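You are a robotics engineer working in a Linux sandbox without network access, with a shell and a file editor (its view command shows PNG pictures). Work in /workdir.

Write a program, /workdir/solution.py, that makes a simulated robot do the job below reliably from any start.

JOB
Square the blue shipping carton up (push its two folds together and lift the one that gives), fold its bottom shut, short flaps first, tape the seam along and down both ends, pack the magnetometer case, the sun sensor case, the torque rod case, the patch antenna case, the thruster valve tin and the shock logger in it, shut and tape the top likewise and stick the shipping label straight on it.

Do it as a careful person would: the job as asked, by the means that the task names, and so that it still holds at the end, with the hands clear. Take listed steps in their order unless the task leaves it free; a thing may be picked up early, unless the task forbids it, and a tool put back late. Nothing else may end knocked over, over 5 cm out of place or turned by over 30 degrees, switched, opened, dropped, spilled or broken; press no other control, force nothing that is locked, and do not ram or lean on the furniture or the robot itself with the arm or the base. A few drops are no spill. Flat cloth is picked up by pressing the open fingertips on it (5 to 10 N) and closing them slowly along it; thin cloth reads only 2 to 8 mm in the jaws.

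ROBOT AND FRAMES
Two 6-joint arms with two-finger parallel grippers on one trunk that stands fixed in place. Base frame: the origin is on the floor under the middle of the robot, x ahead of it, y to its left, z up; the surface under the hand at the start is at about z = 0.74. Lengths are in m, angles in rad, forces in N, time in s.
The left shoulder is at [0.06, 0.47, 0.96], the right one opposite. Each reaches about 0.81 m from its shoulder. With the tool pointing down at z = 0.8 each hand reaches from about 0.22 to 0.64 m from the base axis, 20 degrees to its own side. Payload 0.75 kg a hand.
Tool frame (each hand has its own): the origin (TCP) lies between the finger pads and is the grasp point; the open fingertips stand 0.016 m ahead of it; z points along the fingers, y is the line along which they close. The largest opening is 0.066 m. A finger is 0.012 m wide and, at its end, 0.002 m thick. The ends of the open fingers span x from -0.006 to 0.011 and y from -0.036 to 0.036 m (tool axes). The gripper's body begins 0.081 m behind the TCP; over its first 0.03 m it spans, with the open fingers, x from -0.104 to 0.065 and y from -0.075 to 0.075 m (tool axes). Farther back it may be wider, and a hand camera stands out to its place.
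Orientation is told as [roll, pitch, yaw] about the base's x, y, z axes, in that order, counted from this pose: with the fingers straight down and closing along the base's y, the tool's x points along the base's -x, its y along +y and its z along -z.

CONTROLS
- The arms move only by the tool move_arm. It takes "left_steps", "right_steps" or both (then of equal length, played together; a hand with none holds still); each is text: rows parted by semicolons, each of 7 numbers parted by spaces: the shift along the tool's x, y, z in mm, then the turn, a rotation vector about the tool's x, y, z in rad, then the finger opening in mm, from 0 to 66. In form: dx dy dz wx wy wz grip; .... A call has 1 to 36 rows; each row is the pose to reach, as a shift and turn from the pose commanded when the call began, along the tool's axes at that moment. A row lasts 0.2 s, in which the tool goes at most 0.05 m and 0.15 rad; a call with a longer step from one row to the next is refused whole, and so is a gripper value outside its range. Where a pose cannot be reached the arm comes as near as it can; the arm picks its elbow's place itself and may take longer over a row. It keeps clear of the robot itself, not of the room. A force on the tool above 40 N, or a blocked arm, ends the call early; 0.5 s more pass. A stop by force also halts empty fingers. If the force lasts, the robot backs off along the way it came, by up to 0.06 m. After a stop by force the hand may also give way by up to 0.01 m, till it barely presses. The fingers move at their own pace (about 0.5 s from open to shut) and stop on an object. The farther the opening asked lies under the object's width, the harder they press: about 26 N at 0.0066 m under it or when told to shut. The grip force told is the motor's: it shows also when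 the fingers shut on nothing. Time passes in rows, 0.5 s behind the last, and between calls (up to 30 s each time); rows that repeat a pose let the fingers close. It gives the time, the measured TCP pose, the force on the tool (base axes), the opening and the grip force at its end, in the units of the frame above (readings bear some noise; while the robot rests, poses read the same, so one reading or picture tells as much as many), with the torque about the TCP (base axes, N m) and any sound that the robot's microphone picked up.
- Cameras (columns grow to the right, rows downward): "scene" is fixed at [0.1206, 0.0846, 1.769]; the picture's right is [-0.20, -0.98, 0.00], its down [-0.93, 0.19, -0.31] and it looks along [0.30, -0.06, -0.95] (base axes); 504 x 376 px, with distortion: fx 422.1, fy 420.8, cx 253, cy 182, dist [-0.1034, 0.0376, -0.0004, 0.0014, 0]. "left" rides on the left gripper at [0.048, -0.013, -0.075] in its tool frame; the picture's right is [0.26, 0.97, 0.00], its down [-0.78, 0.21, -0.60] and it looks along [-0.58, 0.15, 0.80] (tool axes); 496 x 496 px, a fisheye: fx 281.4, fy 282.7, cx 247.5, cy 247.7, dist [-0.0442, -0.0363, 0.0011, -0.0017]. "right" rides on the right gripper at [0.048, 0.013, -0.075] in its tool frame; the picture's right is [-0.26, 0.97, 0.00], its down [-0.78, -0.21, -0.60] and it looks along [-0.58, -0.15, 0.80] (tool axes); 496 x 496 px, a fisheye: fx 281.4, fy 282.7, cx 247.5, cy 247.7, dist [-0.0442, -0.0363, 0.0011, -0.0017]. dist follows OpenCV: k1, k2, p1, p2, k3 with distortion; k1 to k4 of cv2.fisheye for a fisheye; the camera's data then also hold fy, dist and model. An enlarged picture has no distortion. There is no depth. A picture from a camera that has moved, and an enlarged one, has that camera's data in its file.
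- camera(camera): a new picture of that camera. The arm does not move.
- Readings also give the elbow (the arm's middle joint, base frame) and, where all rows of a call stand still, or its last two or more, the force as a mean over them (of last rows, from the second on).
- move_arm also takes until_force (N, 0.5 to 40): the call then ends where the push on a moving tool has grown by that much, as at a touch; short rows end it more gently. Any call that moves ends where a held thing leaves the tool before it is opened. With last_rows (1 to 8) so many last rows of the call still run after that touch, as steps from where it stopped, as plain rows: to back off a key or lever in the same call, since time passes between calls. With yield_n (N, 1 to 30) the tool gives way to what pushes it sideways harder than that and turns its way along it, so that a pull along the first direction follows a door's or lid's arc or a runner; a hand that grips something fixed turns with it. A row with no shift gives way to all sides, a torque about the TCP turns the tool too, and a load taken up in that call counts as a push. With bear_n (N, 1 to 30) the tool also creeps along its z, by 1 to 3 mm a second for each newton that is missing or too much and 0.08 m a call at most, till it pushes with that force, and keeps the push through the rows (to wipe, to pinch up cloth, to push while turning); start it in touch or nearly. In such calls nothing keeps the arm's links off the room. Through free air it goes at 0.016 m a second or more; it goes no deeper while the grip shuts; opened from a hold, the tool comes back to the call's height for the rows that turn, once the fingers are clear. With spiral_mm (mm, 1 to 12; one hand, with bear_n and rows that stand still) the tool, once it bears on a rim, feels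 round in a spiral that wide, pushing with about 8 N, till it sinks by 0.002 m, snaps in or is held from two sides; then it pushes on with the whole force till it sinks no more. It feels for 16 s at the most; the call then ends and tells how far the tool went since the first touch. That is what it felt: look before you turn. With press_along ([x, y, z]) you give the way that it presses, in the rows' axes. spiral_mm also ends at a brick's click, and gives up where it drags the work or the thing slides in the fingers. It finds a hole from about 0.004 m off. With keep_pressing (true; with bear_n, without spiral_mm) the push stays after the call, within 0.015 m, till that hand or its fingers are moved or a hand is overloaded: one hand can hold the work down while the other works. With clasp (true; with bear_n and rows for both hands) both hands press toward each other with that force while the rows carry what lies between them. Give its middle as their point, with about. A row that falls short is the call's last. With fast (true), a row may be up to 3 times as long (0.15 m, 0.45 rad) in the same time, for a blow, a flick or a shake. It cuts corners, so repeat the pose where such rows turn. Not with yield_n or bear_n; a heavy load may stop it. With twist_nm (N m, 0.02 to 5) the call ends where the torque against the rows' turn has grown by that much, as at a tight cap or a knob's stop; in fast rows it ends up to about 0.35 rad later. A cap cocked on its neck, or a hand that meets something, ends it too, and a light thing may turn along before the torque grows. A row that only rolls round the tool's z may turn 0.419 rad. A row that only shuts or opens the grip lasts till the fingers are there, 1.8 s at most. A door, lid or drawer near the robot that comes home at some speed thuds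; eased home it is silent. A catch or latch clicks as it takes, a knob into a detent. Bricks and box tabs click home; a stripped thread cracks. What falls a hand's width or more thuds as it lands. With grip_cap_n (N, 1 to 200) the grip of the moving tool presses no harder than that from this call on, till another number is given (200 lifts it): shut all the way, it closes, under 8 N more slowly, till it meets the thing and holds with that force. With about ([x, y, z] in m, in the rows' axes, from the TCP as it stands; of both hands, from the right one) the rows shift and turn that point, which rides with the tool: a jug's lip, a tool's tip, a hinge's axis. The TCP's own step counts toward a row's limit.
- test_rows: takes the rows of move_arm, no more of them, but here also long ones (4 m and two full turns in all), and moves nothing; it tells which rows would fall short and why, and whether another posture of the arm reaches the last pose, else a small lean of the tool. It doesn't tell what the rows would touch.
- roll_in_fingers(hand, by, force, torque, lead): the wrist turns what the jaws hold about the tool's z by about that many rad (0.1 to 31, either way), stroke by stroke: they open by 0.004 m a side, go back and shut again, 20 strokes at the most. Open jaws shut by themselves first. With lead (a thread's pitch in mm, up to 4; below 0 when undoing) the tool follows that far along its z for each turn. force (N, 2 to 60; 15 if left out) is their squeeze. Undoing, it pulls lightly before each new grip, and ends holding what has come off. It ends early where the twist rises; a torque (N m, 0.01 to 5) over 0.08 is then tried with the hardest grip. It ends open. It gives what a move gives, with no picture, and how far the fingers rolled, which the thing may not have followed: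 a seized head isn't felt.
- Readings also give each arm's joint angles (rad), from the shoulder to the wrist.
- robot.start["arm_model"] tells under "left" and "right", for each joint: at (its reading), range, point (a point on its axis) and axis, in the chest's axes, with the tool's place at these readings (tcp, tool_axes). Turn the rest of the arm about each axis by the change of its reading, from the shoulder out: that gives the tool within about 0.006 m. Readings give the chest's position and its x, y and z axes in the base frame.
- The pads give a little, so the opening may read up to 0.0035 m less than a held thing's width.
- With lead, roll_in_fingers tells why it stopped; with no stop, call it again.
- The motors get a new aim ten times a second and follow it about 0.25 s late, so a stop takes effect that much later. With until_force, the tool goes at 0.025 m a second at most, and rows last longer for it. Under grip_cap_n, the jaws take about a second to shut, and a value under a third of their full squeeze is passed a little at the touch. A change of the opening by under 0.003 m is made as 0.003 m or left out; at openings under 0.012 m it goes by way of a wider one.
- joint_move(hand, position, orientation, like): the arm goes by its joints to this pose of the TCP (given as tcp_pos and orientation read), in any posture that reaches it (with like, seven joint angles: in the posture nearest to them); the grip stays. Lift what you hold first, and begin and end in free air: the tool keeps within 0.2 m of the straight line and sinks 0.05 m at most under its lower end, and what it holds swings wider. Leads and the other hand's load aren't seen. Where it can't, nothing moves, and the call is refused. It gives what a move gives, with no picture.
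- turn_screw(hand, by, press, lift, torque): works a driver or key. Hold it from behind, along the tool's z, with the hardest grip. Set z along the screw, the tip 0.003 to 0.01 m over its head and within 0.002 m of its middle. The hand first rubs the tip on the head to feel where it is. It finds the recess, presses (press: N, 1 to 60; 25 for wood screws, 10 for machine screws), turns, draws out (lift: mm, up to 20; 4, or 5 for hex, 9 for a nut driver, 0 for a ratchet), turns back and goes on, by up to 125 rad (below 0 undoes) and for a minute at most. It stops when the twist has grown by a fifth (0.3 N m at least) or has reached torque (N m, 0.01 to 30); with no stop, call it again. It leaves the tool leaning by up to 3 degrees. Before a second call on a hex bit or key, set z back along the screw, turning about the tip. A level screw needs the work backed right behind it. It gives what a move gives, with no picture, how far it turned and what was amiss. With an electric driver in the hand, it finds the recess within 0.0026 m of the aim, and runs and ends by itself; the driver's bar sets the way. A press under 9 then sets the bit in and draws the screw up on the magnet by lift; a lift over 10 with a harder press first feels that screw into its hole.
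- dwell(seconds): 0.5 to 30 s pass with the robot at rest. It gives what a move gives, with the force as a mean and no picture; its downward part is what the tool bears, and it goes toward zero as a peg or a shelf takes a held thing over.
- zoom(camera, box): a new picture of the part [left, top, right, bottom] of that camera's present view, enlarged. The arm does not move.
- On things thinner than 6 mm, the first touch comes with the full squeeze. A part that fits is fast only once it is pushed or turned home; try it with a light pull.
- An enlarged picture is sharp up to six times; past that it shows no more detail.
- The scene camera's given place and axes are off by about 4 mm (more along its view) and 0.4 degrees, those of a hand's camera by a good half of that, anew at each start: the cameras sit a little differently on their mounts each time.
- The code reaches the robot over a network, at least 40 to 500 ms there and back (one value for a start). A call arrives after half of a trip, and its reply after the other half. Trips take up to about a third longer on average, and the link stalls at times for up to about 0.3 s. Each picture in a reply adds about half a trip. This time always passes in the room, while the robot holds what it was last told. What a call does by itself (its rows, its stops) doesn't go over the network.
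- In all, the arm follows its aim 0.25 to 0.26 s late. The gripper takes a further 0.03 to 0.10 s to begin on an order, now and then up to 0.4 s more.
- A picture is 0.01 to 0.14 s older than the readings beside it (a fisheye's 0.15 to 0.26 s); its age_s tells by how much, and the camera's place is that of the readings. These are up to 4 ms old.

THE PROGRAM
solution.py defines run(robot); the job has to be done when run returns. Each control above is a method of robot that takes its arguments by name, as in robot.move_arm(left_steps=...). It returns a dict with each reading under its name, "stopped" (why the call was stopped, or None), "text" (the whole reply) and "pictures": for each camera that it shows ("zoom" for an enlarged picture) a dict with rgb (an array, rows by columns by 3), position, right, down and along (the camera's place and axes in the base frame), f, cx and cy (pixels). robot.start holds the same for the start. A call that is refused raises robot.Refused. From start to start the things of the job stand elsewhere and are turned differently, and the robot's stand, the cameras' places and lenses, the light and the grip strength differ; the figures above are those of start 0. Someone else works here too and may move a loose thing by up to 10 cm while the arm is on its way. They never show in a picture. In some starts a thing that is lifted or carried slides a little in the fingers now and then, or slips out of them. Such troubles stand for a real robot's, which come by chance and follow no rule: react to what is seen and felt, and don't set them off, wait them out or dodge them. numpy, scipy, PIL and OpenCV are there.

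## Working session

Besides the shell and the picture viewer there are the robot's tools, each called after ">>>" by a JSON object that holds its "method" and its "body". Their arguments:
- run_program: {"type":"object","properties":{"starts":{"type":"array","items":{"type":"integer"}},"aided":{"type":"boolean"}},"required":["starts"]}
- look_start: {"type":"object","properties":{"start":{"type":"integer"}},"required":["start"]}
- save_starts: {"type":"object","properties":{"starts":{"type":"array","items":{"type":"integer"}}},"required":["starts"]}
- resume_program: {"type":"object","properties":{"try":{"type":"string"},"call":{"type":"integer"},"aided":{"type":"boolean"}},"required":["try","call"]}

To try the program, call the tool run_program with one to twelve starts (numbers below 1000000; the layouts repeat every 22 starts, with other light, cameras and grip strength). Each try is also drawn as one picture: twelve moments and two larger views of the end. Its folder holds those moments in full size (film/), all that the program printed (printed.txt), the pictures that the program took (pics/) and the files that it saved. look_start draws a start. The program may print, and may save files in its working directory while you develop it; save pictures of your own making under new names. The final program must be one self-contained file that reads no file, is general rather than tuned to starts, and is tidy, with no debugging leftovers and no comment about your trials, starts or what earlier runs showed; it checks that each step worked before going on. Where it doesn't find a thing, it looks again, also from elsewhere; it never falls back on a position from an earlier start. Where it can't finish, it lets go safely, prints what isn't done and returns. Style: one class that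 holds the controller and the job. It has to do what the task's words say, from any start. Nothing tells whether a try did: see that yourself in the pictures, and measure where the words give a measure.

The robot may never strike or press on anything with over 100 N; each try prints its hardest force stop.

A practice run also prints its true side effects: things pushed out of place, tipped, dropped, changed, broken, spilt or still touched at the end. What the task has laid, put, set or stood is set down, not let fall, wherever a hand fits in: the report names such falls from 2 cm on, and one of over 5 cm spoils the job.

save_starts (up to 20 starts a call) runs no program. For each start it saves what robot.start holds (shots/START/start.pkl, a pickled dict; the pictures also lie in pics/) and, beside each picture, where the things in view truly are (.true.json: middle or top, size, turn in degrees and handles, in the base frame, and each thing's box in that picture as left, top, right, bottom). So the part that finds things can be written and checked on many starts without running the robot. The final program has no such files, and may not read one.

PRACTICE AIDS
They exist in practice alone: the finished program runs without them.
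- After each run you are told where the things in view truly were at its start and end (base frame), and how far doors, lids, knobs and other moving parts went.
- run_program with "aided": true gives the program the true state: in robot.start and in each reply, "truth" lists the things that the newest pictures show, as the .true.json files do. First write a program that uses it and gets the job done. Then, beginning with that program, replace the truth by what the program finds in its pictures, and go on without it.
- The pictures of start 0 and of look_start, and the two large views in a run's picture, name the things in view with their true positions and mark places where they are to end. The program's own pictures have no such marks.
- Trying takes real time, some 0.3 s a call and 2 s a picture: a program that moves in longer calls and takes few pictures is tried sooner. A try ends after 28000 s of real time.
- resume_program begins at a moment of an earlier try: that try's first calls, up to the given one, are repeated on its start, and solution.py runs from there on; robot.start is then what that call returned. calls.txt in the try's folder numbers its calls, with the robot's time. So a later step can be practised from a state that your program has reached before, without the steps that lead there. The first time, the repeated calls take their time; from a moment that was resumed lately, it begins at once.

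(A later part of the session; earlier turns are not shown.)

>>> {"method": "run_program", "body": {"starts": [0,1,2,3,4,5,8,11], "aided": true}}

```text
start 0: the program ran to its end; ended at 205 s after 94 calls; force stops 0; side effects: none; picture: runs/103_start0/film.png
truly, at the start (base frame, m): blue shipping carton middle [0.391, -0.018, 0.742], turned -96.0 degrees; magnetometer case middle [0.532, 0.235, 0.754], turned -41.0 degrees; blue shipping carton inside top [0.346, -0.013, 0.828], turned -96.0 degrees; sun sensor case middle [0.585, 0.082, 0.753], turned 87.0 degrees; torque rod case middle [0.401, 0.359, 0.754], turned -23.0 degrees; patch antenna case middle [0.442, 0.157, 0.751], turned 100.0 degrees; thruster valve tin middle [0.304, 0.316, 0.756], turned 8.0 degrees; shock logger middle [0.334, 0.212, 0.75], turned 44.0 degrees; shipping label middle [0.658, -0.363, 0.815], turned -92.0 degrees; blue shipping carton left wall middle [0.394, 0.017, 0.749], turned to 2.0 degrees (shut 90.0, open 0.0); blue shipping carton left top flap middle [0.484, 0.008, 0.749], turned to 0.0 degrees (shut 90.0, open 0.0); blue shipping carton left bottom flap middle [0.305, 0.026, 0.749], turned to 0.0 degrees (shut 90.0, open 0.0); blue shipping carton back bottom flap middle [0.28, -0.177, 0.752], turned to 0.0 degrees (shut 90.0, open 0.0); blue shipping carton front bottom flap middle [0.297, -0.008, 0.742], turned to 0.0 degrees (shut 90.0, open 0.0); blue shipping carton back wall middle [0.374, -0.187, 0.752], turned to 178.0 degrees (shut 90.0, open 0.0); blue shipping carton front top flap middle [0.484, -0.027, 0.742], turned to 0.0 degrees (shut 90.0, open 0.0)
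truly, at the end (base frame, m): blue shipping carton middle [0.391, -0.018, 0.742], turned -96.0 degrees; magnetometer case middle [0.532, 0.235, 0.754], turned -41.0 degrees; blue shipping carton inside top [0.346, -0.013, 0.828], turned -96.0 degrees; sun sensor case middle [0.585, 0.082, 0.753], turned 87.0 degrees; torque rod case middle [0.401, 0.359, 0.754], turned -23.0 degrees; patch antenna case middle [0.442, 0.157, 0.751], turned 100.0 degrees; thruster valve tin middle [0.304, 0.316, 0.756], turned 8.0 degrees; shock logger middle [0.334, 0.212, 0.75], turned 44.0 degrees; shipping label middle [0.658, -0.363, 0.815], turned -92.0 degrees
truly, parts that move: blue shipping carton left wall turns from 90 (shut) to 0 (open) degrees: 2 at the start, 2 to 2 on the way, 2 at the end; blue shipping carton left top flap turns from 90 (shut) to 0 (open) degrees: 0 at the start, 0 to 0 on the way, 0 at the end; blue shipping carton left bottom flap turns from 90 (shut) to 0 (open) degrees: 0 at the start, 0 to 0 on the way, 0 at the end; blue shipping carton back bottom flap turns from 90 (shut) to 0 (open) degrees: 0 at the start, 0 to 0 on the way, 0 at the end; blue shipping carton front bottom flap turns from 90 (shut) to 0 (open) degrees: 0 at the start, 0 to 0 on the way, 0 at the end; blue shipping carton back wall turns from 90 (shut) to 0 (open) degrees: 178 at the start, 178 to 178 on the way, 178 at the end; blue shipping carton front top flap turns from 90 (shut) to 0 (open) degrees: 0 at the start, 0 to 0 on the way, 0 at the end; blue shipping carton back top flap turns from 90 (shut) to 0 (open) degrees: 0 at the start, 0 to 0 on the way, 0 at the end

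start 1: the program ran to its end; ended at 159 s after 77 calls; force stops 0; side effects: none; picture: runs/103_start1/film.png
truly, at the start (base frame, m): blue shipping carton middle [0.402, -0.064, 0.742], turned -87.0 degrees; magnetometer case middle [0.589, 0.076, 0.754], turned 91.0 degrees; blue shipping carton inside top [0.357, -0.066, 0.828], turned -87.0 degrees; sun sensor case middle [0.314, 0.209, 0.753], turned -7.0 degrees; torque rod case middle [0.447, 0.349, 0.754], turned 1.0 degrees; patch antenna case middle [0.415, 0.176, 0.751], turned 110.0 degrees; thruster valve tin middle [0.501, 0.226, 0.756], turned -138.0 degrees; shock logger middle [0.32, 0.351, 0.75], turned 152.0 degrees; shipping label middle [0.679, -0.469, 0.815], turned -72.0 degrees; blue shipping carton front bottom flap middle [0.308, -0.069, 0.742], turned to 0.0 degrees (shut 90.0, open 0.0); blue shipping carton left bottom flap middle [0.31, -0.034, 0.749], turned to 0.0 degrees (shut 90.0, open 0.0); blue shipping carton back bottom flap middle [0.318, -0.239, 0.752], turned to 0.0 degrees (shut 90.0, open 0.0); blue shipping carton left wall middle [0.4, -0.029, 0.749], turned to 2.0 degrees (shut 90.0, open 0.0); blue shipping carton back wall middle [0.412, -0.233, 0.752], turned to 178.0 degrees (shut 90.0, open 0.0); blue shipping carton left top flap middle [0.49, -0.023, 0.749], turned to 0.0 degrees (shut 90.0, open 0.0); blue shipping carton front top flap middle [0.496, -0.058, 0.742], turned to 0.0 degrees (shut 90.0, open 0.0)
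truly, at the end (base frame, m): blue shipping carton middle [0.401, -0.063, 0.742], turned -87.0 degrees; magnetometer case middle [0.589, 0.076, 0.754], turned 91.0 degrees; blue shipping carton inside top [0.357, -0.065, 0.829], turned -87.0 degrees; sun sensor case middle [0.314, 0.209, 0.753], turned -7.0 degrees; torque rod case middle [0.447, 0.349, 0.754], turned 1.0 degrees; patch antenna case middle [0.415, 0.176, 0.751], turned 110.0 degrees; thruster valve tin middle [0.501, 0.226, 0.756], turned -138.0 degrees; shock logger middle [0.32, 0.351, 0.75], turned 152.0 degrees; shipping label middle [0.679, -0.469, 0.815], turned -72.0 degrees
truly, parts that move: blue shipping carton front bottom flap turns from 90 (shut) to 0 (open) degrees: 0 at the start, 0 to 0 on the way, 0 at the end; blue shipping carton left bottom flap turns from 90 (shut) to 0 (open) degrees: 0 at the start, 0 to 0 on the way, 0 at the end; blue shipping carton back bottom flap turns from 90 (shut) to 0 (open) degrees: 0 at the start, 0 to 0.1 on the way, 0.1 at the end; blue shipping carton left wall turns from 90 (shut) to 0 (open) degrees: 2 at the start, 2 to 2 on the way, 2 at the end; blue shipping carton back wall turns from 90 (shut) to 0 (open) degrees: 178 at the start, 178 to 178 on the way, 178 at the end; blue shipping carton left top flap turns from 90 (shut) to 0 (open) degrees: 0 at the start, -0.5 to 0.3 on the way, 0.3 at the end; blue shipping carton front top flap turns from 90 (shut) to 0 (open) degrees: 0 at the start, 0 to 0.8 on the way, 0 at the end; blue shipping carton back top flap turns from 90 (shut) to 0 (open) degrees: 0 at the start, 0 to 0.4 on the way, 0.4 at the end

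start 2: the program ran to its end; ended at 204 s after 97 calls; force stops 0; side effects: none; picture: runs/103_start2/film.png
truly, at the start (base frame, m): blue shipping carton middle [0.418, 0.073, 0.742], turned -103.0 degrees; magnetometer case middle [0.372, 0.307, 0.754], turned 64.0 degrees; blue shipping carton inside top [0.374, 0.083, 0.828], turned -103.0 degrees; sun sensor case middle [0.615, 0.26, 0.753], turned -177.0 degrees; torque rod case middle [0.668, 0.43, 0.754], turned -19.0 degrees; patch antenna case middle [0.534, 0.288, 0.751], turned 175.0 degrees; thruster valve tin middle [0.454, 0.323, 0.756], turned -95.0 degrees; shock logger middle [0.411, 0.509, 0.75], turned -163.0 degrees; shipping label middle [0.696, -0.345, 0.815], turned -66.0 degrees; blue shipping carton back bottom flap middle [0.288, -0.072, 0.752], turned to 0.0 degrees (shut 90.0, open 0.0); blue shipping carton back wall middle [0.38, -0.093, 0.752], turned to 178.0 degrees (shut 90.0, open 0.0); blue shipping carton front bottom flap middle [0.326, 0.094, 0.742], turned to 0.0 degrees (shut 90.0, open 0.0); blue shipping carton left bottom flap middle [0.338, 0.127, 0.749], turned to 0.0 degrees (shut 90.0, open 0.0); blue shipping carton back top flap middle [0.471, -0.114, 0.752], turned to 0.0 degrees (shut 90.0, open 0.0); blue shipping carton left wall middle [0.426, 0.107, 0.749], turned to 2.0 degrees (shut 90.0, open 0.0); blue shipping carton front top flap middle [0.509, 0.052, 0.742], turned to 0.0 degrees (shut 90.0, open 0.0)
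truly, at the end (base frame, m): blue shipping carton middle [0.418, 0.073, 0.742], turned -103.0 degrees; magnetometer case middle [0.372, 0.307, 0.754], turned 64.0 degrees; blue shipping carton inside top [0.374, 0.083, 0.828], turned -103.0 degrees; sun sensor case middle [0.615, 0.26, 0.753], turned -177.0 degrees; torque rod case middle [0.668, 0.43, 0.754], turned -19.0 degrees; patch antenna case middle [0.534, 0.288, 0.751], turned 175.0 degrees; thruster valve tin middle [0.454, 0.323, 0.756], turned -95.0 degrees; shock logger middle [0.411, 0.509, 0.75], turned -163.0 degrees; shipping label middle [0.696, -0.345, 0.815], turned -66.0 degrees; red tape gun middle [0.34, -0.567, 0.786], turned -18.0 degrees
truly, parts that move: blue shipping carton back bottom flap turns from 90 (shut) to 0 (open) degrees: 0 at the start, 0 to 0 on the way, 0 at the end; blue shipping carton back wall turns from 90 (shut) to 0 (open) degrees: 178 at the start, 178 to 178 on the way, 178 at the end; blue shipping carton front bottom flap turns from 90 (shut) to 0 (open) degrees: 0 at the start, 0 to 0 on the way, 0 at the end; blue shipping carton left bottom flap turns from 90 (shut) to 0 (open) degrees: 0 at the start, 0 to 0 on the way, 0 at the end; blue shipping carton back top flap turns from 90 (shut) to 0 (open) degrees: 0 at the start, 0 to 0 on the way, 0 at the end; blue shipping carton left wall turns from 90 (shut) to 0 (open) degrees: 2 at the start, 2 to 2 on the way, 2 at the end; blue shipping carton front top flap turns from 90 (shut) to 0 (open) degrees: 0 at the start, 0 to 0 on the way, 0 at the end; blue shipping carton left top flap turns from 90 (shut) to 0 (open) degrees: 0 at the start, 0 to 0 on the way, 0 at the end

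start 3: the program ran to its end; ended at 374 s after 280 calls; force stops 0; side effects: ship gun on the floor; picture: runs/103_start3/film.png
truly, at the start (base frame, m): magnetometer case middle [0.64, 0.16, 0.754], turned -96.0 degrees; blue shipping carton inside top [0.425, 0.005, 0.828], turned -90.0 degrees; sun sensor case middle [0.371, 0.182, 0.753], turned 133.0 degrees; torque rod case middle [0.575, 0.305, 0.754], turned 88.0 degrees; patch antenna case middle [0.5, 0.313, 0.751], turned -145.0 degrees; thruster valve tin middle [0.651, 0.271, 0.756], turned 103.0 degrees; shock logger middle [0.383, 0.393, 0.75], turned -32.0 degrees; shipping label middle [0.735, -0.4, 0.815], turned -90.0 degrees; blue shipping carton back bottom flap middle [0.376, -0.165, 0.752], turned to 0.0 degrees (shut 90.0, open 0.0); blue shipping carton front bottom flap middle [0.376, 0.005, 0.742], turned to 0.0 degrees (shut 90.0, open 0.0); blue shipping carton left bottom flap middle [0.38, 0.04, 0.749], turned to 0.0 degrees (shut 90.0, open 0.0); blue shipping carton back wall middle [0.47, -0.165, 0.752], turned to 178.0 degrees (shut 90.0, open 0.0); blue shipping carton left wall middle [0.47, 0.04, 0.749], turned to 2.0 degrees (shut 90.0, open 0.0); blue shipping carton left top flap middle [0.56, 0.04, 0.749], turned to 0.0 degrees (shut 90.0, open 0.0); blue shipping carton back top flap middle [0.564, -0.165, 0.752], turned to 0.0 degrees (shut 90.0, open 0.0); blue shipping carton front top flap middle [0.564, 0.005, 0.742], turned to 0.0 degrees (shut 90.0, open 0.0)
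truly, at the end (base frame, m): magnetometer case middle [0.64, 0.16, 0.754], turned -96.0 degrees; blue shipping carton inside top [0.425, 0.005, 0.828], turned -90.0 degrees; sun sensor case middle [0.371, 0.182, 0.753], turned 133.0 degrees; torque rod case middle [0.575, 0.305, 0.754], turned 88.0 degrees; patch antenna case middle [0.5, 0.313, 0.751], turned -145.0 degrees; thruster valve tin middle [0.651, 0.271, 0.756], turned 103.0 degrees; shock logger middle [0.383, 0.393, 0.75], turned -32.0 degrees; shipping label middle [0.735, -0.4, 0.815], turned -90.0 degrees
truly, parts that move: blue shipping carton back bottom flap turns from 90 (shut) to 0 (open) degrees: 0 at the start, 0 to 0 on the way, 0 at the end; blue shipping carton front bottom flap turns from 90 (shut) to 0 (open) degrees: 0 at the start, 0 to 0 on the way, 0 at the end; blue shipping carton left bottom flap turns from 90 (shut) to 0 (open) degrees: 0 at the start, 0 to 0 on the way, 0 at the end; blue shipping carton back wall turns from 90 (shut) to 0 (open) degrees: 178 at the start, 178 to 178 on the way, 178 at the end; blue shipping carton left wall turns from 90 (shut) to 0 (open) degrees: 2 at the start, 2 to 2 on the way, 2 at the end; blue shipping carton left top flap turns from 90 (shut) to 0 (open) degrees: 0 at the start, 0 to 0 on the way, 0 at the end; blue shipping carton back top flap turns from 90 (shut) to 0 (open) degrees: 0 at the start, 0 to 0 on the way, 0 at the end; blue shipping carton front top flap turns from 90 (shut) to 0 (open) degrees: 0 at the start, 0 to 0 on the way, 0 at the end

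start 4: the program ran to its end; ended at 122 s after 71 calls; force stops 0; side effects: none; picture: runs/103_start4/film.png
truly, at the start (base frame, m): blue shipping carton middle [0.355, 0.014, 0.742], turned -77.0 degrees; magnetometer case middle [0.452, 0.347, 0.754], turned 130.0 degrees; blue shipping carton inside top [0.311, 0.004, 0.828], turned -77.0 degrees; sun sensor case middle [0.295, 0.361, 0.753], turned -83.0 degrees; torque rod case middle [0.651, 0.191, 0.754], turned -94.0 degrees; patch antenna case middle [0.435, 0.251, 0.751], turned -99.0 degrees; thruster valve tin middle [0.584, 0.301, 0.756], turned -6.0 degrees; shock logger middle [0.367, 0.467, 0.75], turned 113.0 degrees; shipping label middle [0.728, -0.36, 0.815], turned -74.0 degrees; blue shipping carton left wall middle [0.347, 0.048, 0.749], turned to 2.0 degrees (shut 90.0, open 0.0); blue shipping carton back wall middle [0.392, -0.152, 0.752], turned to 178.0 degrees (shut 90.0, open 0.0); blue shipping carton front bottom flap middle [0.263, -0.007, 0.742], turned to 0.0 degrees (shut 90.0, open 0.0); blue shipping carton left bottom flap middle [0.259, 0.028, 0.749], turned to 0.0 degrees (shut 90.0, open 0.0); blue shipping carton back bottom flap middle [0.301, -0.173, 0.752], turned to 0.0 degrees (shut 90.0, open 0.0); blue shipping carton front top flap middle [0.446, 0.034, 0.742], turned to 0.0 degrees (shut 90.0, open 0.0); blue shipping carton left top flap middle [0.435, 0.068, 0.749], turned to 0.0 degrees (shut 90.0, open 0.0)
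truly, at the end (base frame, m): blue shipping carton middle [0.352, 0.022, 0.742], turned -77.0 degrees; magnetometer case middle [0.452, 0.347, 0.754], turned 130.0 degrees; blue shipping carton inside top [0.308, 0.012, 0.828], turned -77.0 degrees; sun sensor case middle [0.295, 0.361, 0.753], turned -83.0 degrees; torque rod case middle [0.651, 0.191, 0.754], turned -94.0 degrees; patch antenna case middle [0.435, 0.251, 0.751], turned -99.0 degrees; thruster valve tin middle [0.584, 0.301, 0.756], turned -6.0 degrees; shock logger middle [0.367, 0.467, 0.75], turned 113.0 degrees; shipping label middle [0.728, -0.36, 0.815], turned -74.0 degrees
truly, parts that move: blue shipping carton left wall turns from 90 (shut) to 0 (open) degrees: 2 at the start, 2 to 2 on the way, 2 at the end; blue shipping carton back wall turns from 90 (shut) to 0 (open) degrees: 178 at the start, 178 to 178 on the way, 178 at the end; blue shipping carton front bottom flap turns from 90 (shut) to 0 (open) degrees: 0 at the start, 0 to 0 on the way, 0 at the end; blue shipping carton left bottom flap turns from 90 (shut) to 0 (open) degrees: 0 at the start, 0 to 0 on the way, 0 at the end; blue shipping carton back bottom flap turns from 90 (shut) to 0 (open) degrees: 0 at the start, 0 to 0 on the way, 0 at the end; blue shipping carton front top flap turns from 90 (shut) to 0 (open) degrees: 0 at the start, 0 to 0 on the way, 0 at the end; blue shipping carton left top flap turns from 90 (shut) to 0 (open) degrees: 0 at the start, 0 to 0 on the way, 0 at the end; blue shipping carton back top flap turns from 90 (shut) to 0 (open) degrees: 0 at the start, 0 to 0 on the way, 0 at the end

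start 5: the program ran to its end; ended at 154 s after 86 calls; force stops 0; side effects: none; picture: runs/103_start5/film.png
truly, at the start (base frame, m): blue shipping carton middle [0.358, 0.023, 0.742], turned -89.0 degrees; magnetometer case middle [0.479, 0.206, 0.754], turned -82.0 degrees; blue shipping carton inside top [0.314, 0.022, 0.828], turned -89.0 degrees; sun sensor case middle [0.447, 0.36, 0.753], turned 106.0 degrees; torque rod case middle [0.589, 0.177, 0.754], turned -20.0 degrees; patch antenna case middle [0.486, 0.456, 0.751], turned 139.0 degrees; thruster valve tin middle [0.39, 0.237, 0.756], turned 4.0 degrees; shock logger middle [0.347, 0.336, 0.75], turned 145.0 degrees; shipping label middle [0.727, -0.324, 0.815], turned -91.0 degrees; blue shipping carton back wall middle [0.362, -0.147, 0.752], turned to 178.0 degrees (shut 90.0, open 0.0); blue shipping carton back bottom flap middle [0.268, -0.149, 0.752], turned to 0.0 degrees (shut 90.0, open 0.0); blue shipping carton left wall middle [0.357, 0.058, 0.749], turned to 2.0 degrees (shut 90.0, open 0.0); blue shipping carton front bottom flap middle [0.264, 0.021, 0.742], turned to 0.0 degrees (shut 90.0, open 0.0); blue shipping carton back top flap middle [0.456, -0.145, 0.752], turned to 0.0 degrees (shut 90.0, open 0.0); blue shipping carton left bottom flap middle [0.267, 0.056, 0.749], turned to 0.0 degrees (shut 90.0, open 0.0); blue shipping carton front top flap middle [0.452, 0.025, 0.742], turned to 0.0 degrees (shut 90.0, open 0.0)
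truly, at the end (base frame, m): blue shipping carton middle [0.357, 0.023, 0.742], turned -88.0 degrees; magnetometer case middle [0.479, 0.206, 0.754], turned -82.0 degrees; blue shipping carton inside top [0.313, 0.022, 0.828], turned -88.0 degrees; sun sensor case middle [0.447, 0.36, 0.753], turned 106.0 degrees; torque rod case middle [0.589, 0.177, 0.754], turned -20.0 degrees; patch antenna case middle [0.486, 0.456, 0.751], turned 139.0 degrees; thruster valve tin middle [0.39, 0.237, 0.756], turned 4.0 degrees; shock logger middle [0.347, 0.336, 0.75], turned 145.0 degrees; shipping label middle [0.727, -0.324, 0.815], turned -91.0 degrees
truly, parts that move: blue shipping carton back wall turns from 90 (shut) to 0 (open) degrees: 178 at the start, 178 to 178 on the way, 178 at the end; blue shipping carton back bottom flap turns from 90 (shut) to 0 (open) degrees: 0 at the start, 0 to 0 on the way, 0 at the end; blue shipping carton left wall turns from 90 (shut) to 0 (open) degrees: 2 at the start, 2 to 2 on the way, 2 at the end; blue shipping carton front bottom flap turns from 90 (shut) to 0 (open) degrees: 0 at the start, 0 to 0 on the way, 0 at the end; blue shipping carton back top flap turns from 90 (shut) to 0 (open) degrees: 0 at the start, 0 to 0 on the way, 0 at the end; blue shipping carton left bottom flap turns from 90 (shut) to 0 (open) degrees: 0 at the start, 0 to 0 on the way, 0 at the end; blue shipping carton front top flap turns from 90 (shut) to 0 (open) degrees: 0 at the start, 0 to 0 on the way, 0 at the end; blue shipping carton left top flap turns from 90 (shut) to 0 (open) degrees: 0 at the start, 0 to 0 on the way, 0 at the end

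start 8: the program ran to its end; ended at 188 s after 91 calls; force stops 0; side effects: none; picture: runs/103_start8/film.png
truly, at the start (base frame, m): blue shipping carton middle [0.396, -0.042, 0.742], turned -89.0 degrees; magnetometer case middle [0.553, 0.166, 0.754], turned 115.0 degrees; blue shipping carton inside top [0.351, -0.043, 0.828], turned -89.0 degrees; sun sensor case middle [0.293, 0.323, 0.753], turned 84.0 degrees; torque rod case middle [0.381, 0.162, 0.754], turned 129.0 degrees; patch antenna case middle [0.48, 0.294, 0.751], turned 128.0 degrees; thruster valve tin middle [0.368, 0.384, 0.756], turned -117.0 degrees; shock logger middle [0.284, 0.19, 0.75], turned 113.0 degrees; shipping label middle [0.678, -0.421, 0.815], turned -109.0 degrees; blue shipping carton left bottom flap middle [0.305, -0.008, 0.749], turned to 0.0 degrees (shut 90.0, open 0.0); blue shipping carton front bottom flap middle [0.302, -0.043, 0.742], turned to 0.0 degrees (shut 90.0, open 0.0); blue shipping carton left wall middle [0.395, -0.007, 0.749], turned to 2.0 degrees (shut 90.0, open 0.0); blue shipping carton back bottom flap middle [0.304, -0.213, 0.752], turned to 0.0 degrees (shut 90.0, open 0.0); blue shipping carton back wall middle [0.398, -0.212, 0.752], turned to 178.0 degrees (shut 90.0, open 0.0); blue shipping carton left top flap middle [0.485, -0.006, 0.749], turned to 0.0 degrees (shut 90.0, open 0.0); blue shipping carton front top flap middle [0.49, -0.041, 0.742], turned to 0.0 degrees (shut 90.0, open 0.0)
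truly, at the end (base frame, m): blue shipping carton middle [0.396, -0.042, 0.742], turned -89.0 degrees; magnetometer case middle [0.553, 0.166, 0.754], turned 115.0 degrees; blue shipping carton inside top [0.351, -0.043, 0.828], turned -89.0 degrees; sun sensor case middle [0.293, 0.323, 0.753], turned 84.0 degrees; torque rod case middle [0.381, 0.162, 0.754], turned 129.0 degrees; patch antenna case middle [0.48, 0.294, 0.751], turned 128.0 degrees; thruster valve tin middle [0.368, 0.384, 0.756], turned -117.0 degrees; shock logger middle [0.284, 0.19, 0.75], turned 113.0 degrees; shipping label middle [0.678, -0.421, 0.815], turned -109.0 degrees; red tape gun middle [0.387, -0.445, 0.769], turned 23.0 degrees
truly, parts that move: blue shipping carton left bottom flap turns from 90 (shut) to 0 (open) degrees: 0 at the start, 0 to 0 on the way, 0 at the end; blue shipping carton front bottom flap turns from 90 (shut) to 0 (open) degrees: 0 at the start, 0 to 0 on the way, 0 at the end; blue shipping carton left wall turns from 90 (shut) to 0 (open) degrees: 2 at the start, 2 to 2 on the way, 2 at the end; blue shipping carton back bottom flap turns from 90 (shut) to 0 (open) degrees: 0 at the start, 0 to 0 on the way, 0 at the end; blue shipping carton back wall turns from 90 (shut) to 0 (open) degrees: 178 at the start, 178 to 178 on the way, 178 at the end; blue shipping carton left top flap turns from 90 (shut) to 0 (open) degrees: 0 at the start, 0 to 0 on the way, 0 at the end; blue shipping carton front top flap turns from 90 (shut) to 0 (open) degrees: 0 at the start, 0 to 0 on the way, 0 at the end; blue shipping carton back top flap turns from 90 (shut) to 0 (open) degrees: 0 at the start, 0 to 0 on the way, 0 at the end

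start 11: the program ran to its end; ended at 134 s after 75 calls; force stops 0; side effects: none; picture: runs/103_start11/film.png
truly, at the start (base frame, m): blue shipping carton middle [0.359, 0.024, 0.742], turned -90.0 degrees; magnetometer case middle [0.535, 0.258, 0.754], turned 8.0 degrees; blue shipping carton inside top [0.315, 0.024, 0.828], turned -90.0 degrees; sun sensor case middle [0.304, 0.269, 0.753], turned 49.0 degrees; torque rod case middle [0.592, 0.075, 0.754], turned -15.0 degrees; patch antenna case middle [0.317, 0.369, 0.751], turned -156.0 degrees; thruster valve tin middle [0.58, 0.157, 0.756], turned 120.0 degrees; shock logger middle [0.412, 0.257, 0.75], turned 60.0 degrees; shipping label middle [0.75, -0.35, 0.815], turned -60.0 degrees; blue shipping carton back bottom flap middle [0.265, -0.146, 0.752], turned to 0.0 degrees (shut 90.0, open 0.0); blue shipping carton front bottom flap middle [0.265, 0.024, 0.742], turned to 0.0 degrees (shut 90.0, open 0.0); blue shipping carton left bottom flap middle [0.269, 0.059, 0.749], turned to 0.0 degrees (shut 90.0, open 0.0); blue shipping carton back wall middle [0.359, -0.146, 0.752], turned to 178.0 degrees (shut 90.0, open 0.0); blue shipping carton left wall middle [0.359, 0.059, 0.749], turned to 2.0 degrees (shut 90.0, open 0.0); blue shipping carton left top flap middle [0.449, 0.059, 0.749], turned to 0.0 degrees (shut 90.0, open 0.0); blue shipping carton back top flap middle [0.453, -0.146, 0.752], turned to 0.0 degrees (shut 90.0, open 0.0)
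truly, at the end (base frame, m): blue shipping carton middle [0.359, 0.024, 0.742], turned -90.0 degrees; magnetometer case middle [0.535, 0.258, 0.754], turned 8.0 degrees; blue shipping carton inside top [0.315, 0.024, 0.828], turned -90.0 degrees; sun sensor case middle [0.304, 0.269, 0.753], turned 49.0 degrees; torque rod case middle [0.592, 0.075, 0.754], turned -15.0 degrees; patch antenna case middle [0.317, 0.369, 0.751], turned -156.0 degrees; thruster valve tin middle [0.58, 0.157, 0.756], turned 120.0 degrees; shock logger middle [0.412, 0.257, 0.75], turned 60.0 degrees; shipping label middle [0.75, -0.35, 0.815], turned -60.0 degrees
truly, parts that move: blue shipping carton back bottom flap turns from 90 (shut) to 0 (open) degrees: 0 at the start, 0 to 0 on the way, 0 at the end; blue shipping carton front bottom flap turns from 90 (shut) to 0 (open) degrees: 0 at the start, 0 to 0 on the way, 0 at the end; blue shipping carton left bottom flap turns from 90 (shut) to 0 (open) degrees: 0 at the start, 0 to 0 on the way, 0 at the end; blue shipping carton back wall turns from 90 (shut) to 0 (open) degrees: 178 at the start, 178 to 178 on the way, 178 at the end; blue shipping carton left wall turns from 90 (shut) to 0 (open) degrees: 2 at the start, 2 to 2 on the way, 2 at the end; blue shipping carton left top flap turns from 90 (shut) to 0 (open) degrees: 0 at the start, 0 to 0 on the way, 0 at the end; blue shipping carton back top flap turns from 90 (shut) to 0 (open) degrees: 0 at the start, 0 to 0 on the way, 0 at the end; blue shipping carton front top flap turns from 90 (shut) to 0 (open) degrees: 0 at the start, 0 to 0 on the way, 0 at the end
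```

```bash
cd /workdir/src; wc -l *.py *.sh; cat drop.py; cat y.py
```

```text
   216 00_head.py
   132 05_shapes.py
   185 10_sight.py
   272 30_motion.py
   270 40_seeing.py
   129 50_square.py
   168 55_carry.py
   110 60_flaps.py
   254 65_tape.py
   221 70_pack.py
    86 75_label.py
    70 80_job.py
   110 dev.py
    21 drop.py
    39 dry.py
    15 dry_more.py
     5 sub.py
     6 t1.py
     9 t2.py
     2 t3.py
     8 t4.py
    52 tlib.py
    17 tr.py
    12 y.py
    17 y0.py
    10 y1.py
    22 y2.py
    15 y3.py
    16 ychain.py
    11 z.py
     4 dryall.sh
     3 lg.sh
     2 mk.sh
     3 v.sh
  2512 total
def run(robot):
    def go(s):
        s.survey(); s.calibrate(); s.gunlog = 1; s.told('first')
        s.lower_flaps = SQUARE; s.expect_carton(s.spots([(0, -0.1, 145)])[0], [90] * 5)
        k = int(abs(robot.start['left_tcp_pos'][0]) * 1e4)
        st = dict(n=0, which=k % 2, at=(k // 2) % 9); print('PLAN', st)
        swing, move = s.swing, s.move
        def dropping(paths, *a, **kw):
            s.move = move; p = paths[RIGHT][:st['at']]
            if p: move({RIGHT: p}, *a, **kw)
            s.set_grip({RIGHT: 0.034}); s.set_grip({RIGHT: 0})
        def sw(goal):
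            if st['n'] == st['which']: s.move = dropping
            st['n'] += 1; swing(goal)
        s.swing = sw
        cl = s.clear_hands
        def clear():
            cl(); s.shot('g%03d' % s.n, SCENE, (0.42, -0.42, 0.76), 0.25); s.told('cleared')
        s.clear_hands = clear
        print('take', s.attempt(s.take_gun)); print('return', s.attempt(s.return_gun)); s.attempt(s.clear_hands)
    stages(robot, go)
def run(robot, first=0, load=None, last=99):
    def go(s):
        for i, (words, *step) in list(enumerate(s.steps()))[first:last + 1]:
            print('==', i, words); ok = s.attempt(*step); s.told(); s.checkpoint('s%d' % i)
            if not ok:
                print('NOT DONE', words); builtins.print('NOT DONE', words)
                if step[0] != s.return_gun: break
            if i in (4, 6, 7, 15): T = s.where(CARTON); print('NOTE %.2f,%.2f,%d' % (*T[:2, 3], round(math.degrees(azimuth(T[:3, 0])))), '')
            if i == 13: s.park(*HANDS)
            if i in (6, 13, 15, 17): s.shot('p%02d' % i, SCENE, s.where(CARTON)[:3, 3] + UP * 0.04, 0.17)
        s.attempt(s.clear_hands)
    stages(robot, go, load=load)
```

```bash
cd /workdir; for s in 0 1 2 3 4 5 8 11; do echo "== $s"; cut -c1-260 runs/103_start$s/log.txt | tail -n 16; done
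```

```text
== 0
[75] t=150 mv | l [0.149 0.61  1.042] e[-2 -1  0] F[ 1 -1  0] g66.1 | r [ 0.496 -0.601  0.888] e[-1  1 -4] F[ 1  0 -8] g21.8/11
[77] t=154 mv | l [0.148 0.61  1.042] e[-2  0  0] F[1 0 0] g66.1 | r [ 0.514 -0.567  0.914] e[1 1 1] F[-8  1 -2] g21.6/26
[78] t=155 mv | l [0.148 0.61  1.042] e[-2  0  0] F[0 0 0] g66.1 | r [ 0.51  -0.578  0.944] e[ 2 -1  2] F[ 0  1 -9] g21.6/25
  [80] fit tape right 0.84 [ 0.506 -0.548  0.912] 62.2  [-0.2  0.3 -0.2  1.   1.5  2.2]
[82] t=170 mv | l [0.148 0.61  1.042] e[-2  0  0] F[0 0 0] g66.1 | r [ 0.554 -0.234  1.044] e[2 0 1] F[-7 -2 -6] g21.6/25
[84] t=184 mv | l [0.148 0.61  1.042] e[-2  0  0] F[0 0 0] g66.1 | r [ 0.431 -0.411  0.945] e[1 1 1] F[ 0  1 -2] g21.6/26
  [86] fit tape right 0.71 [ 0.446 -0.384  0.911] 26.0  [-0.2  0.4 -0.2  1.   1.5  2.2]
[87] t=190 mv | l [0.148 0.61  1.042] e[-2  0  0] F[0 0 0] g66.1 | r [ 0.409 -0.424  0.888] e[1 0 1] F[ 6  1 -4] g21.6/25
[89] t=197 mv | l [0.148 0.61  1.042] e[-2  0  0] F[0 0 1] g66.1 | r [ 0.368 -0.443  0.761] e[-3 -1  2] F[-5 -1 13] g21.8/11
[91] t=201 mv | l [0.148 0.61  1.042] e[-2  0  0] F[0 0 0] g66.1 | r [ 0.373 -0.443  0.849] e[ 1 -1  0] F[ 0  1 -4] g39.8
  easiest reach the tape gun T {'r': (0.59, [0.1, 0.1, 2.2, 0.0, 0.9, 2.7])}
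  [93] fit tape scene 0.69 [ 0.404 -0.408  0.769] 26.5  
return True
cleared truth ([0.391, -0.018, 0.742], -96.0, 0) lw=2 ltf=0 lbf=0 bbf=0 fbf=0 bw=178 ftf=0 btf=0 rw=2 rbf=-0 gun [0.41, -0.407, 0.769] 27.0 0
 truth ([0.391, -0.018, 0.742], -96.0, 0) lw=2 ltf=0 lbf=0 bbf=0 fbf=0 bw=178 ftf=0 btf=0 rw=2 rbf=-0 gun [0.41, -0.407, 0.769] 27.0 0
[94] t=204 end | l [0.148 0.61  1.042] e[-2  0  0] F[-1  0  0] g66.1 | r [ 0.151 -0.611  1.043] e[ 0  1 -1] F[ 2 -2  3] g39.8
== 1
   why T right 
   why T right 
Mishap: there is no room to reach the tape gun.
cleared truth ([0.401, -0.063, 0.742], -87.0, 0) fbf=0 lbf=0 bbf=0 lw=2 bw=178 ltf=0 ftf=0 btf=0 rw=2 rbf=-0 rtf=-0 gun [0.54, -0.132, 0.782] 114.0 0
  [74] fit tape scene 0.78 [ 0.544 -0.136  0.768] 113.6  
   why T right 
   why T right 
   why T right 
Mishap: there is no room to reach the tape gun.
cleared truth ([0.401, -0.063, 0.742], -87.0, 0) fbf=0 lbf=0 bbf=0 lw=2 bw=178 ltf=0 ftf=0 btf=0 rw=2 rbf=-0 rtf=-0 gun [0.54, -0.132, 0.782] 114.0 0
  [76] fit tape scene 0.75 [ 0.544 -0.135  0.768] 113.5  
Mishap: there is no room to reach the tape gun.
return False
cleared truth ([0.401, -0.063, 0.742], -87.0, 0) fbf=0 lbf=0 bbf=0 lw=2 bw=178 ltf=0 ftf=0 btf=0 rw=2 rbf=-0 rtf=-0 gun [0.54, -0.132, 0.782] 114.0 0
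 truth ([0.401, -0.063, 0.742], -87.0, 0) fbf=0 lbf=0 bbf=0 lw=2 bw=178 ltf=0 ftf=0 btf=0 rw=2 rbf=-0 rtf=-0 gun [0.54, -0.132, 0.782] 114.0 0
[77] t=157 end | l [0.148 0.609 1.042] e[-3 -1 -1] F[0 0 0] g66.0 | r [ 0.15  -0.61   1.043] e[-1  2  0] F[ 2 -2  3] g14.9
== 2
cleared truth ([0.418, 0.073, 0.742], -103.0, 0) bbf=0 bw=178 fbf=0 lbf=0 btf=0 lw=2 ftf=0 ltf=0 rtf=-0 rw=2 rbf=-0 gun [0.363, -0.445, 0.787] -5.0 90
  [80] fit tape scene 0.73 [ 0.36  -0.45   0.789] -6.0  
  easiest lay the tape gun flat [0, 0, -1] {'r': (1.0, [0.2, 0.1, 2.0, 0.0, 1.1, 0.1])}
[83] t=176 mv | l [0.147 0.609 1.042] e[-3 -2  0] F[0 0 1] g66.0 | r [ 0.397 -0.475  0.899] e[ 1 -1  0] F[ 0 -1 -4] g0.0/26
  [86] fit tape scene 0.72 [ 0.353 -0.509  0.789] -17.3  
Mishap: the tape gun doesn't lie right side up.
cleared truth ([0.418, 0.073, 0.742], -103.0, 0) bbf=0 bw=178 fbf=0 lbf=0 btf=0 lw=2 ftf=0 ltf=0 rtf=-0 rw=2 rbf=-0 gun [0.356, -0.504, 0.787] -16.0 90
  [89] fit tape scene 0.70 [ 0.353 -0.509  0.789] -17.4  
  easiest lay the tape gun flat [0, 0, -1] {'r': (1.0, [-0.0, 0.1, 2.0, 0.0, 1.1, 0.1])}
[92] t=196 mv | l [0.146 0.609 1.042] e[-3 -2  0] F[0 0 0] g66.0 | r [ 0.383 -0.541  0.9  ] e[ 0 -1  1] F[ 0  0 -3] g0.0/26
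  [95] fit tape scene 0.75 [ 0.336 -0.571  0.789] -20.1  
Mishap: the tape gun doesn't lie right side up.
return False
cleared truth ([0.418, 0.073, 0.742], -103.0, 0) bbf=0 bw=178 fbf=0 lbf=0 btf=0 lw=2 ftf=0 ltf=0 rtf=-0 rw=2 rbf=-0 gun [0.34, -0.567, 0.786] -18.0 90
 truth ([0.418, 0.073, 0.742], -103.0, 0) bbf=0 bw=178 fbf=0 lbf=0 btf=0 lw=2 ftf=0 ltf=0 rtf=-0 rw=2 rbf=-0 gun [0.34, -0.567, 0.786] -18.0 90
[97] t=204 end | l [0.147 0.609 1.042] e[-3 -2  0] F[-2  0  0] g66.0 | r [ 0.148 -0.61   1.042] e[-2  1 -1] F[ 2 -2  1] g15.0
== 3
  [256] fit tape scene 0.06 [ 0.226 -0.32   0.784] -54.9  
  [257] fit tape scene 0.06 [ 0.235 -0.334  0.789] -54.9  
  [258] fit tape scene 0.08 [ 0.227 -0.311  0.768] -64.2  
  [259] fit tape scene 0.08 [ 0.23  -0.355  0.768] -55.9  
  [266] fit tape scene 0.31 [ 0.698 -0.341  0.789] 176.3  
  [267] fit tape scene 0.16 [ 0.682 -0.359  0.768] 179.6  
  [268] fit tape scene 0.12 [ 0.846 -0.375  0.768] -6.7  
  [269] fit tape scene 0.09 [ 0.839 -0.323  0.768] 5.3  
  [274] fit tape right 0.12 [ 0.234 -0.579  0.784] -170.4  [ 0.  -0.2 -0.2  1.7 -0.4  1.8]
  [276] fit tape right 0.21 [ 0.222 -0.593  0.789] 10.2  [ 0.  -0.2 -0.3  1.7 -0.5  1.8]
  [278] fit tape right 0.25 [ 0.213 -0.595  0.768] -0.0  [ 0.  -0.2 -0.3  1.7 -0.5  1.8]
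Mishap: the tape gun is nowhere to be seen.
return False
cleared truth ([0.47, 0.005, 0.742], -90.0, 0) bbf=0 fbf=0 lbf=0 bw=178 lw=2 ltf=0 btf=0 ftf=0 rw=2 rbf=-0 rtf=-0 gun [0.382, -0.439, 0.973] 55.0 65
 truth ([0.47, 0.005, 0.742], -90.0, 0) bbf=0 fbf=0 lbf=0 bw=178 lw=2 ltf=0 btf=0 ftf=0 rw=2 rbf=-0 rtf=-0 gun [0.382, -0.439, 0.973] 55.0 65
[280] t=374 end | l [0.148 0.608 1.043] e[-3 -3  0] F[0 0 0] g65.9 | r [ 0.152 -0.61   1.042] e[ 1  1 -1] F[ 3 -4  4] g40.0
== 4
      <60 thud>
Mishap: the tape gun slipped out of the right hand.
  easiest reach the tape gun T {'r': (0.67, [0.3, 0.2, 2.0, 0.0, 0.9, -2.8])}
cleared truth ([0.352, 0.022, 0.742], -77.0, 0) lw=2 bw=178 fbf=0 lbf=0 bbf=0 ftf=0 ltf=0 btf=0 rw=2 rbf=-0 rtf=-0 gun [0.527, -0.466, 0.767] 158.0 176
  [66] fit tape scene 0.61 [ 0.528 -0.467  0.768] 156.5  
Mishap: the tape gun doesn't lie right side up.
cleared truth ([0.352, 0.022, 0.742], -77.0, 0) lw=2 bw=178 fbf=0 lbf=0 bbf=0 ftf=0 ltf=0 btf=0 rw=2 rbf=-0 rtf=-0 gun [0.527, -0.466, 0.767] 158.0 176
  [68] fit tape scene 0.65 [ 0.528 -0.467  0.768] 156.5  
Mishap: the tape gun doesn't lie right side up.
cleared truth ([0.352, 0.022, 0.742], -77.0, 0) lw=2 bw=178 fbf=0 lbf=0 bbf=0 ftf=0 ltf=0 btf=0 rw=2 rbf=-0 rtf=-0 gun [0.527, -0.466, 0.767] 158.0 176
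  [70] fit tape scene 0.64 [ 0.528 -0.467  0.768] 156.5  
Mishap: the tape gun doesn't lie right side up.
return False
cleared truth ([0.352, 0.022, 0.742], -77.0, 0) lw=2 bw=178 fbf=0 lbf=0 bbf=0 ftf=0 ltf=0 btf=0 rw=2 rbf=-0 rtf=-0 gun [0.527, -0.466, 0.767] 158.0 176
 truth ([0.352, 0.022, 0.742], -77.0, 0) lw=2 bw=178 fbf=0 lbf=0 bbf=0 ftf=0 ltf=0 btf=0 rw=2 rbf=-0 rtf=-0 gun [0.527, -0.466, 0.767] 158.0 176
[71] t=118 end | l [0.149 0.611 1.043] e[-2  0 -1] F[1 0 1] g65.9 | r [ 0.149 -0.612  1.043] e[-1 -1  0] F[ 2 -2  2] g40.0
== 5
  [71] fit tape scene 0.20 [ 0.526 -0.35   0.789] 124.5  
  [72] fit tape scene 0.15 [ 0.53  -0.373  0.768] 68.6  
  [73] fit tape scene 0.14 [ 0.526 -0.35   0.784] 123.5  
  [74] fit tape scene 0.23 [ 0.264 -0.344  0.789] 89.5  
  [81] fit tape scene 0.72 [ 0.587 -0.355  0.768] -61.9  
Mishap: the tape gun doesn't lie right side up.
cleared truth ([0.357, 0.023, 0.742], -88.0, 0) bw=178 bbf=0 lw=2 fbf=0 btf=0 lbf=0 ftf=0 ltf=0 rw=2 rtf=-0 rbf=-0 gun [0.579, -0.357, 0.767] -62.0 176
  [83] fit tape scene 0.73 [ 0.587 -0.355  0.768] -61.8  
Mishap: the tape gun doesn't lie right side up.
cleared truth ([0.357, 0.023, 0.742], -88.0, 0) bw=178 bbf=0 lw=2 fbf=0 btf=0 lbf=0 ftf=0 ltf=0 rw=2 rtf=-0 rbf=-0 gun [0.579, -0.357, 0.767] -62.0 176
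  [85] fit tape scene 0.73 [ 0.587 -0.354  0.768] -61.9  
Mishap: the tape gun doesn't lie right side up.
return False
cleared truth ([0.357, 0.023, 0.742], -88.0, 0) bw=178 bbf=0 lw=2 fbf=0 btf=0 lbf=0 ftf=0 ltf=0 rw=2 rtf=-0 rbf=-0 gun [0.579, -0.357, 0.767] -62.0 176
 truth ([0.357, 0.023, 0.742], -88.0, 0) bw=178 bbf=0 lw=2 fbf=0 btf=0 lbf=0 ftf=0 ltf=0 rw=2 rtf=-0 rbf=-0 gun [0.579, -0.357, 0.767] -62.0 176
[86] t=125 end | l [0.146 0.61  1.041] e[-2 -2 -2] F[0 1 0] g65.9 | r [ 0.15  -0.612  1.043] e[0 0 0] F[ 2 -2  3] g40.1
== 8
[74] t=138 mv | l [0.145 0.609 1.042] e[-4 -1  1] F[-1  0  0] g66.1 | r [ 0.454 -0.498  0.914] e[0 0 2] F[-7 -1  1] g21.6/33
[75] t=139 mv | l [0.145 0.609 1.042] e[-4 -1  1] F[0 0 0] g66.1 | r [ 0.453 -0.508  0.943] e[2 0 1] F[ 0 -1 -7] g21.6/32
  [77] fit tape right 0.79 [ 0.444 -0.477  0.91 ] 72.9  [-0.9 -0.7  0.7  3.4  1.5 -2.4]
[79] t=152 mv | l [0.145 0.609 1.042] e[-4 -1  1] F[0 1 0] g66.1 | r [ 0.554 -0.233  1.045] e[1 1 0] F[-7 -2 -5] g21.6/32
take True
[81] t=166 mv | l [0.145 0.609 1.042] e[-4 -1  1] F[ 0  0 -1] g66.1 | r [ 0.404 -0.452  0.943] e[ 2  0 -1] F[ 1  0 -3] g21.6/32
  [83] fit tape right 0.73 [ 0.423 -0.424  0.908] 22.4  [-0.9 -0.7  0.7  3.5  1.4 -2.4]
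[84] t=172 mv | l [0.145 0.609 1.042] e[-4 -1  1] F[0 0 0] g66.1 | r [ 0.38  -0.462  0.887] e[1 0 2] F[ 6  1 -5] g21.6/32
[86] t=180 mv | l [0.145 0.609 1.042] e[-4 -1  1] F[ 0  1 -1] g66.1 | r [ 0.341 -0.476  0.758] e[-2  0  1] F[ 0 -2 11] g21.8/11
[88] t=184 mv | l [0.145 0.609 1.042] e[-4 -1  1] F[ 0 -1  0] g66.1 | r [ 0.344 -0.478  0.848] e[ 0 -1  0] F[-1  0 -5] g39.8
  easiest reach the tape gun T {'r': (0.69, [-0.0, -0.0, 2.3, 0.0, 0.9, 2.7])}
  [90] fit tape scene 0.74 [ 0.382 -0.443  0.769] 22.8  
return True
cleared truth ([0.396, -0.042, 0.742], -89.0, 0) lbf=0 fbf=0 lw=2 bbf=0 bw=178 ltf=0 ftf=0 btf=0 rw=2 rbf=-0 rtf=-0 gun [0.387, -0.445, 0.769] 23.0 0
 truth ([0.396, -0.042, 0.742], -89.0, 0) lbf=0 fbf=0 lw=2 bbf=0 bw=178 ltf=0 ftf=0 btf=0 rw=2 rbf=-0 rtf=-0 gun [0.387, -0.445, 0.769] 23.0 0
[91] t=187 end | l [0.145 0.609 1.042] e[-4 -1  1] F[0 0 0] g66.1 | r [ 0.153 -0.611  1.044] e[2 0 1] F[ 2 -1 -4] g39.8
== 11
  [62] fit tape right 0.76 [ 0.523 -0.352  0.911] -3.0  [ 0.1 -0.1 -0.2 -0.7  1.   3.1]
Mishap: the tape gun slipped out of the right hand.
[66] t=122 mv | l [0.148 0.609 1.041] e[-3 -2 -2] F[ 1  1 -1] g66.1 | r [ 0.497 -0.366  1.022] e[-1  1  1] F[-9 -2 -4] g39.9
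cleared truth ([0.359, 0.024, 0.742], -90.0, 0) bbf=0 fbf=0 lbf=0 bw=178 lw=2 ltf=0 btf=0 ftf=0 rtf=-0 rw=2 rbf=-0 gun [0.462, -0.323, 0.767] 9.0 176
  [70] fit tape scene 0.71 [ 0.458 -0.322  0.768] 7.8  
Mishap: the tape gun doesn't lie right side up.
cleared truth ([0.359, 0.024, 0.742], -90.0, 0) bbf=0 fbf=0 lbf=0 bw=178 lw=2 ltf=0 btf=0 ftf=0 rtf=-0 rw=2 rbf=-0 gun [0.462, -0.323, 0.767] 9.0 176
  [72] fit tape scene 0.73 [ 0.458 -0.322  0.768] 7.8  
Mishap: the tape gun doesn't lie right side up.
cleared truth ([0.359, 0.024, 0.742], -90.0, 0) bbf=0 fbf=0 lbf=0 bw=178 lw=2 ltf=0 btf=0 ftf=0 rtf=-0 rw=2 rbf=-0 gun [0.462, -0.323, 0.767] 9.0 176
  [74] fit tape scene 0.72 [ 0.458 -0.322  0.768] 7.7  
Mishap: the tape gun doesn't lie right side up.
return False
cleared truth ([0.359, 0.024, 0.742], -90.0, 0) bbf=0 fbf=0 lbf=0 bw=178 lw=2 ltf=0 btf=0 ftf=0 rtf=-0 rw=2 rbf=-0 gun [0.462, -0.323, 0.767] 9.0 176
 truth ([0.359, 0.024, 0.742], -90.0, 0) bbf=0 fbf=0 lbf=0 bw=178 lw=2 ltf=0 btf=0 ftf=0 rtf=-0 rw=2 rbf=-0 gun [0.462, -0.323, 0.767] 9.0 176
[75] t=129 end | l [0.148 0.608 1.041] e[-3 -2 -2] F[0 1 0] g66.1 | r [ 0.149 -0.612  1.043] e[-1 -1  0] F[ 2 -3  4] g39.9
```

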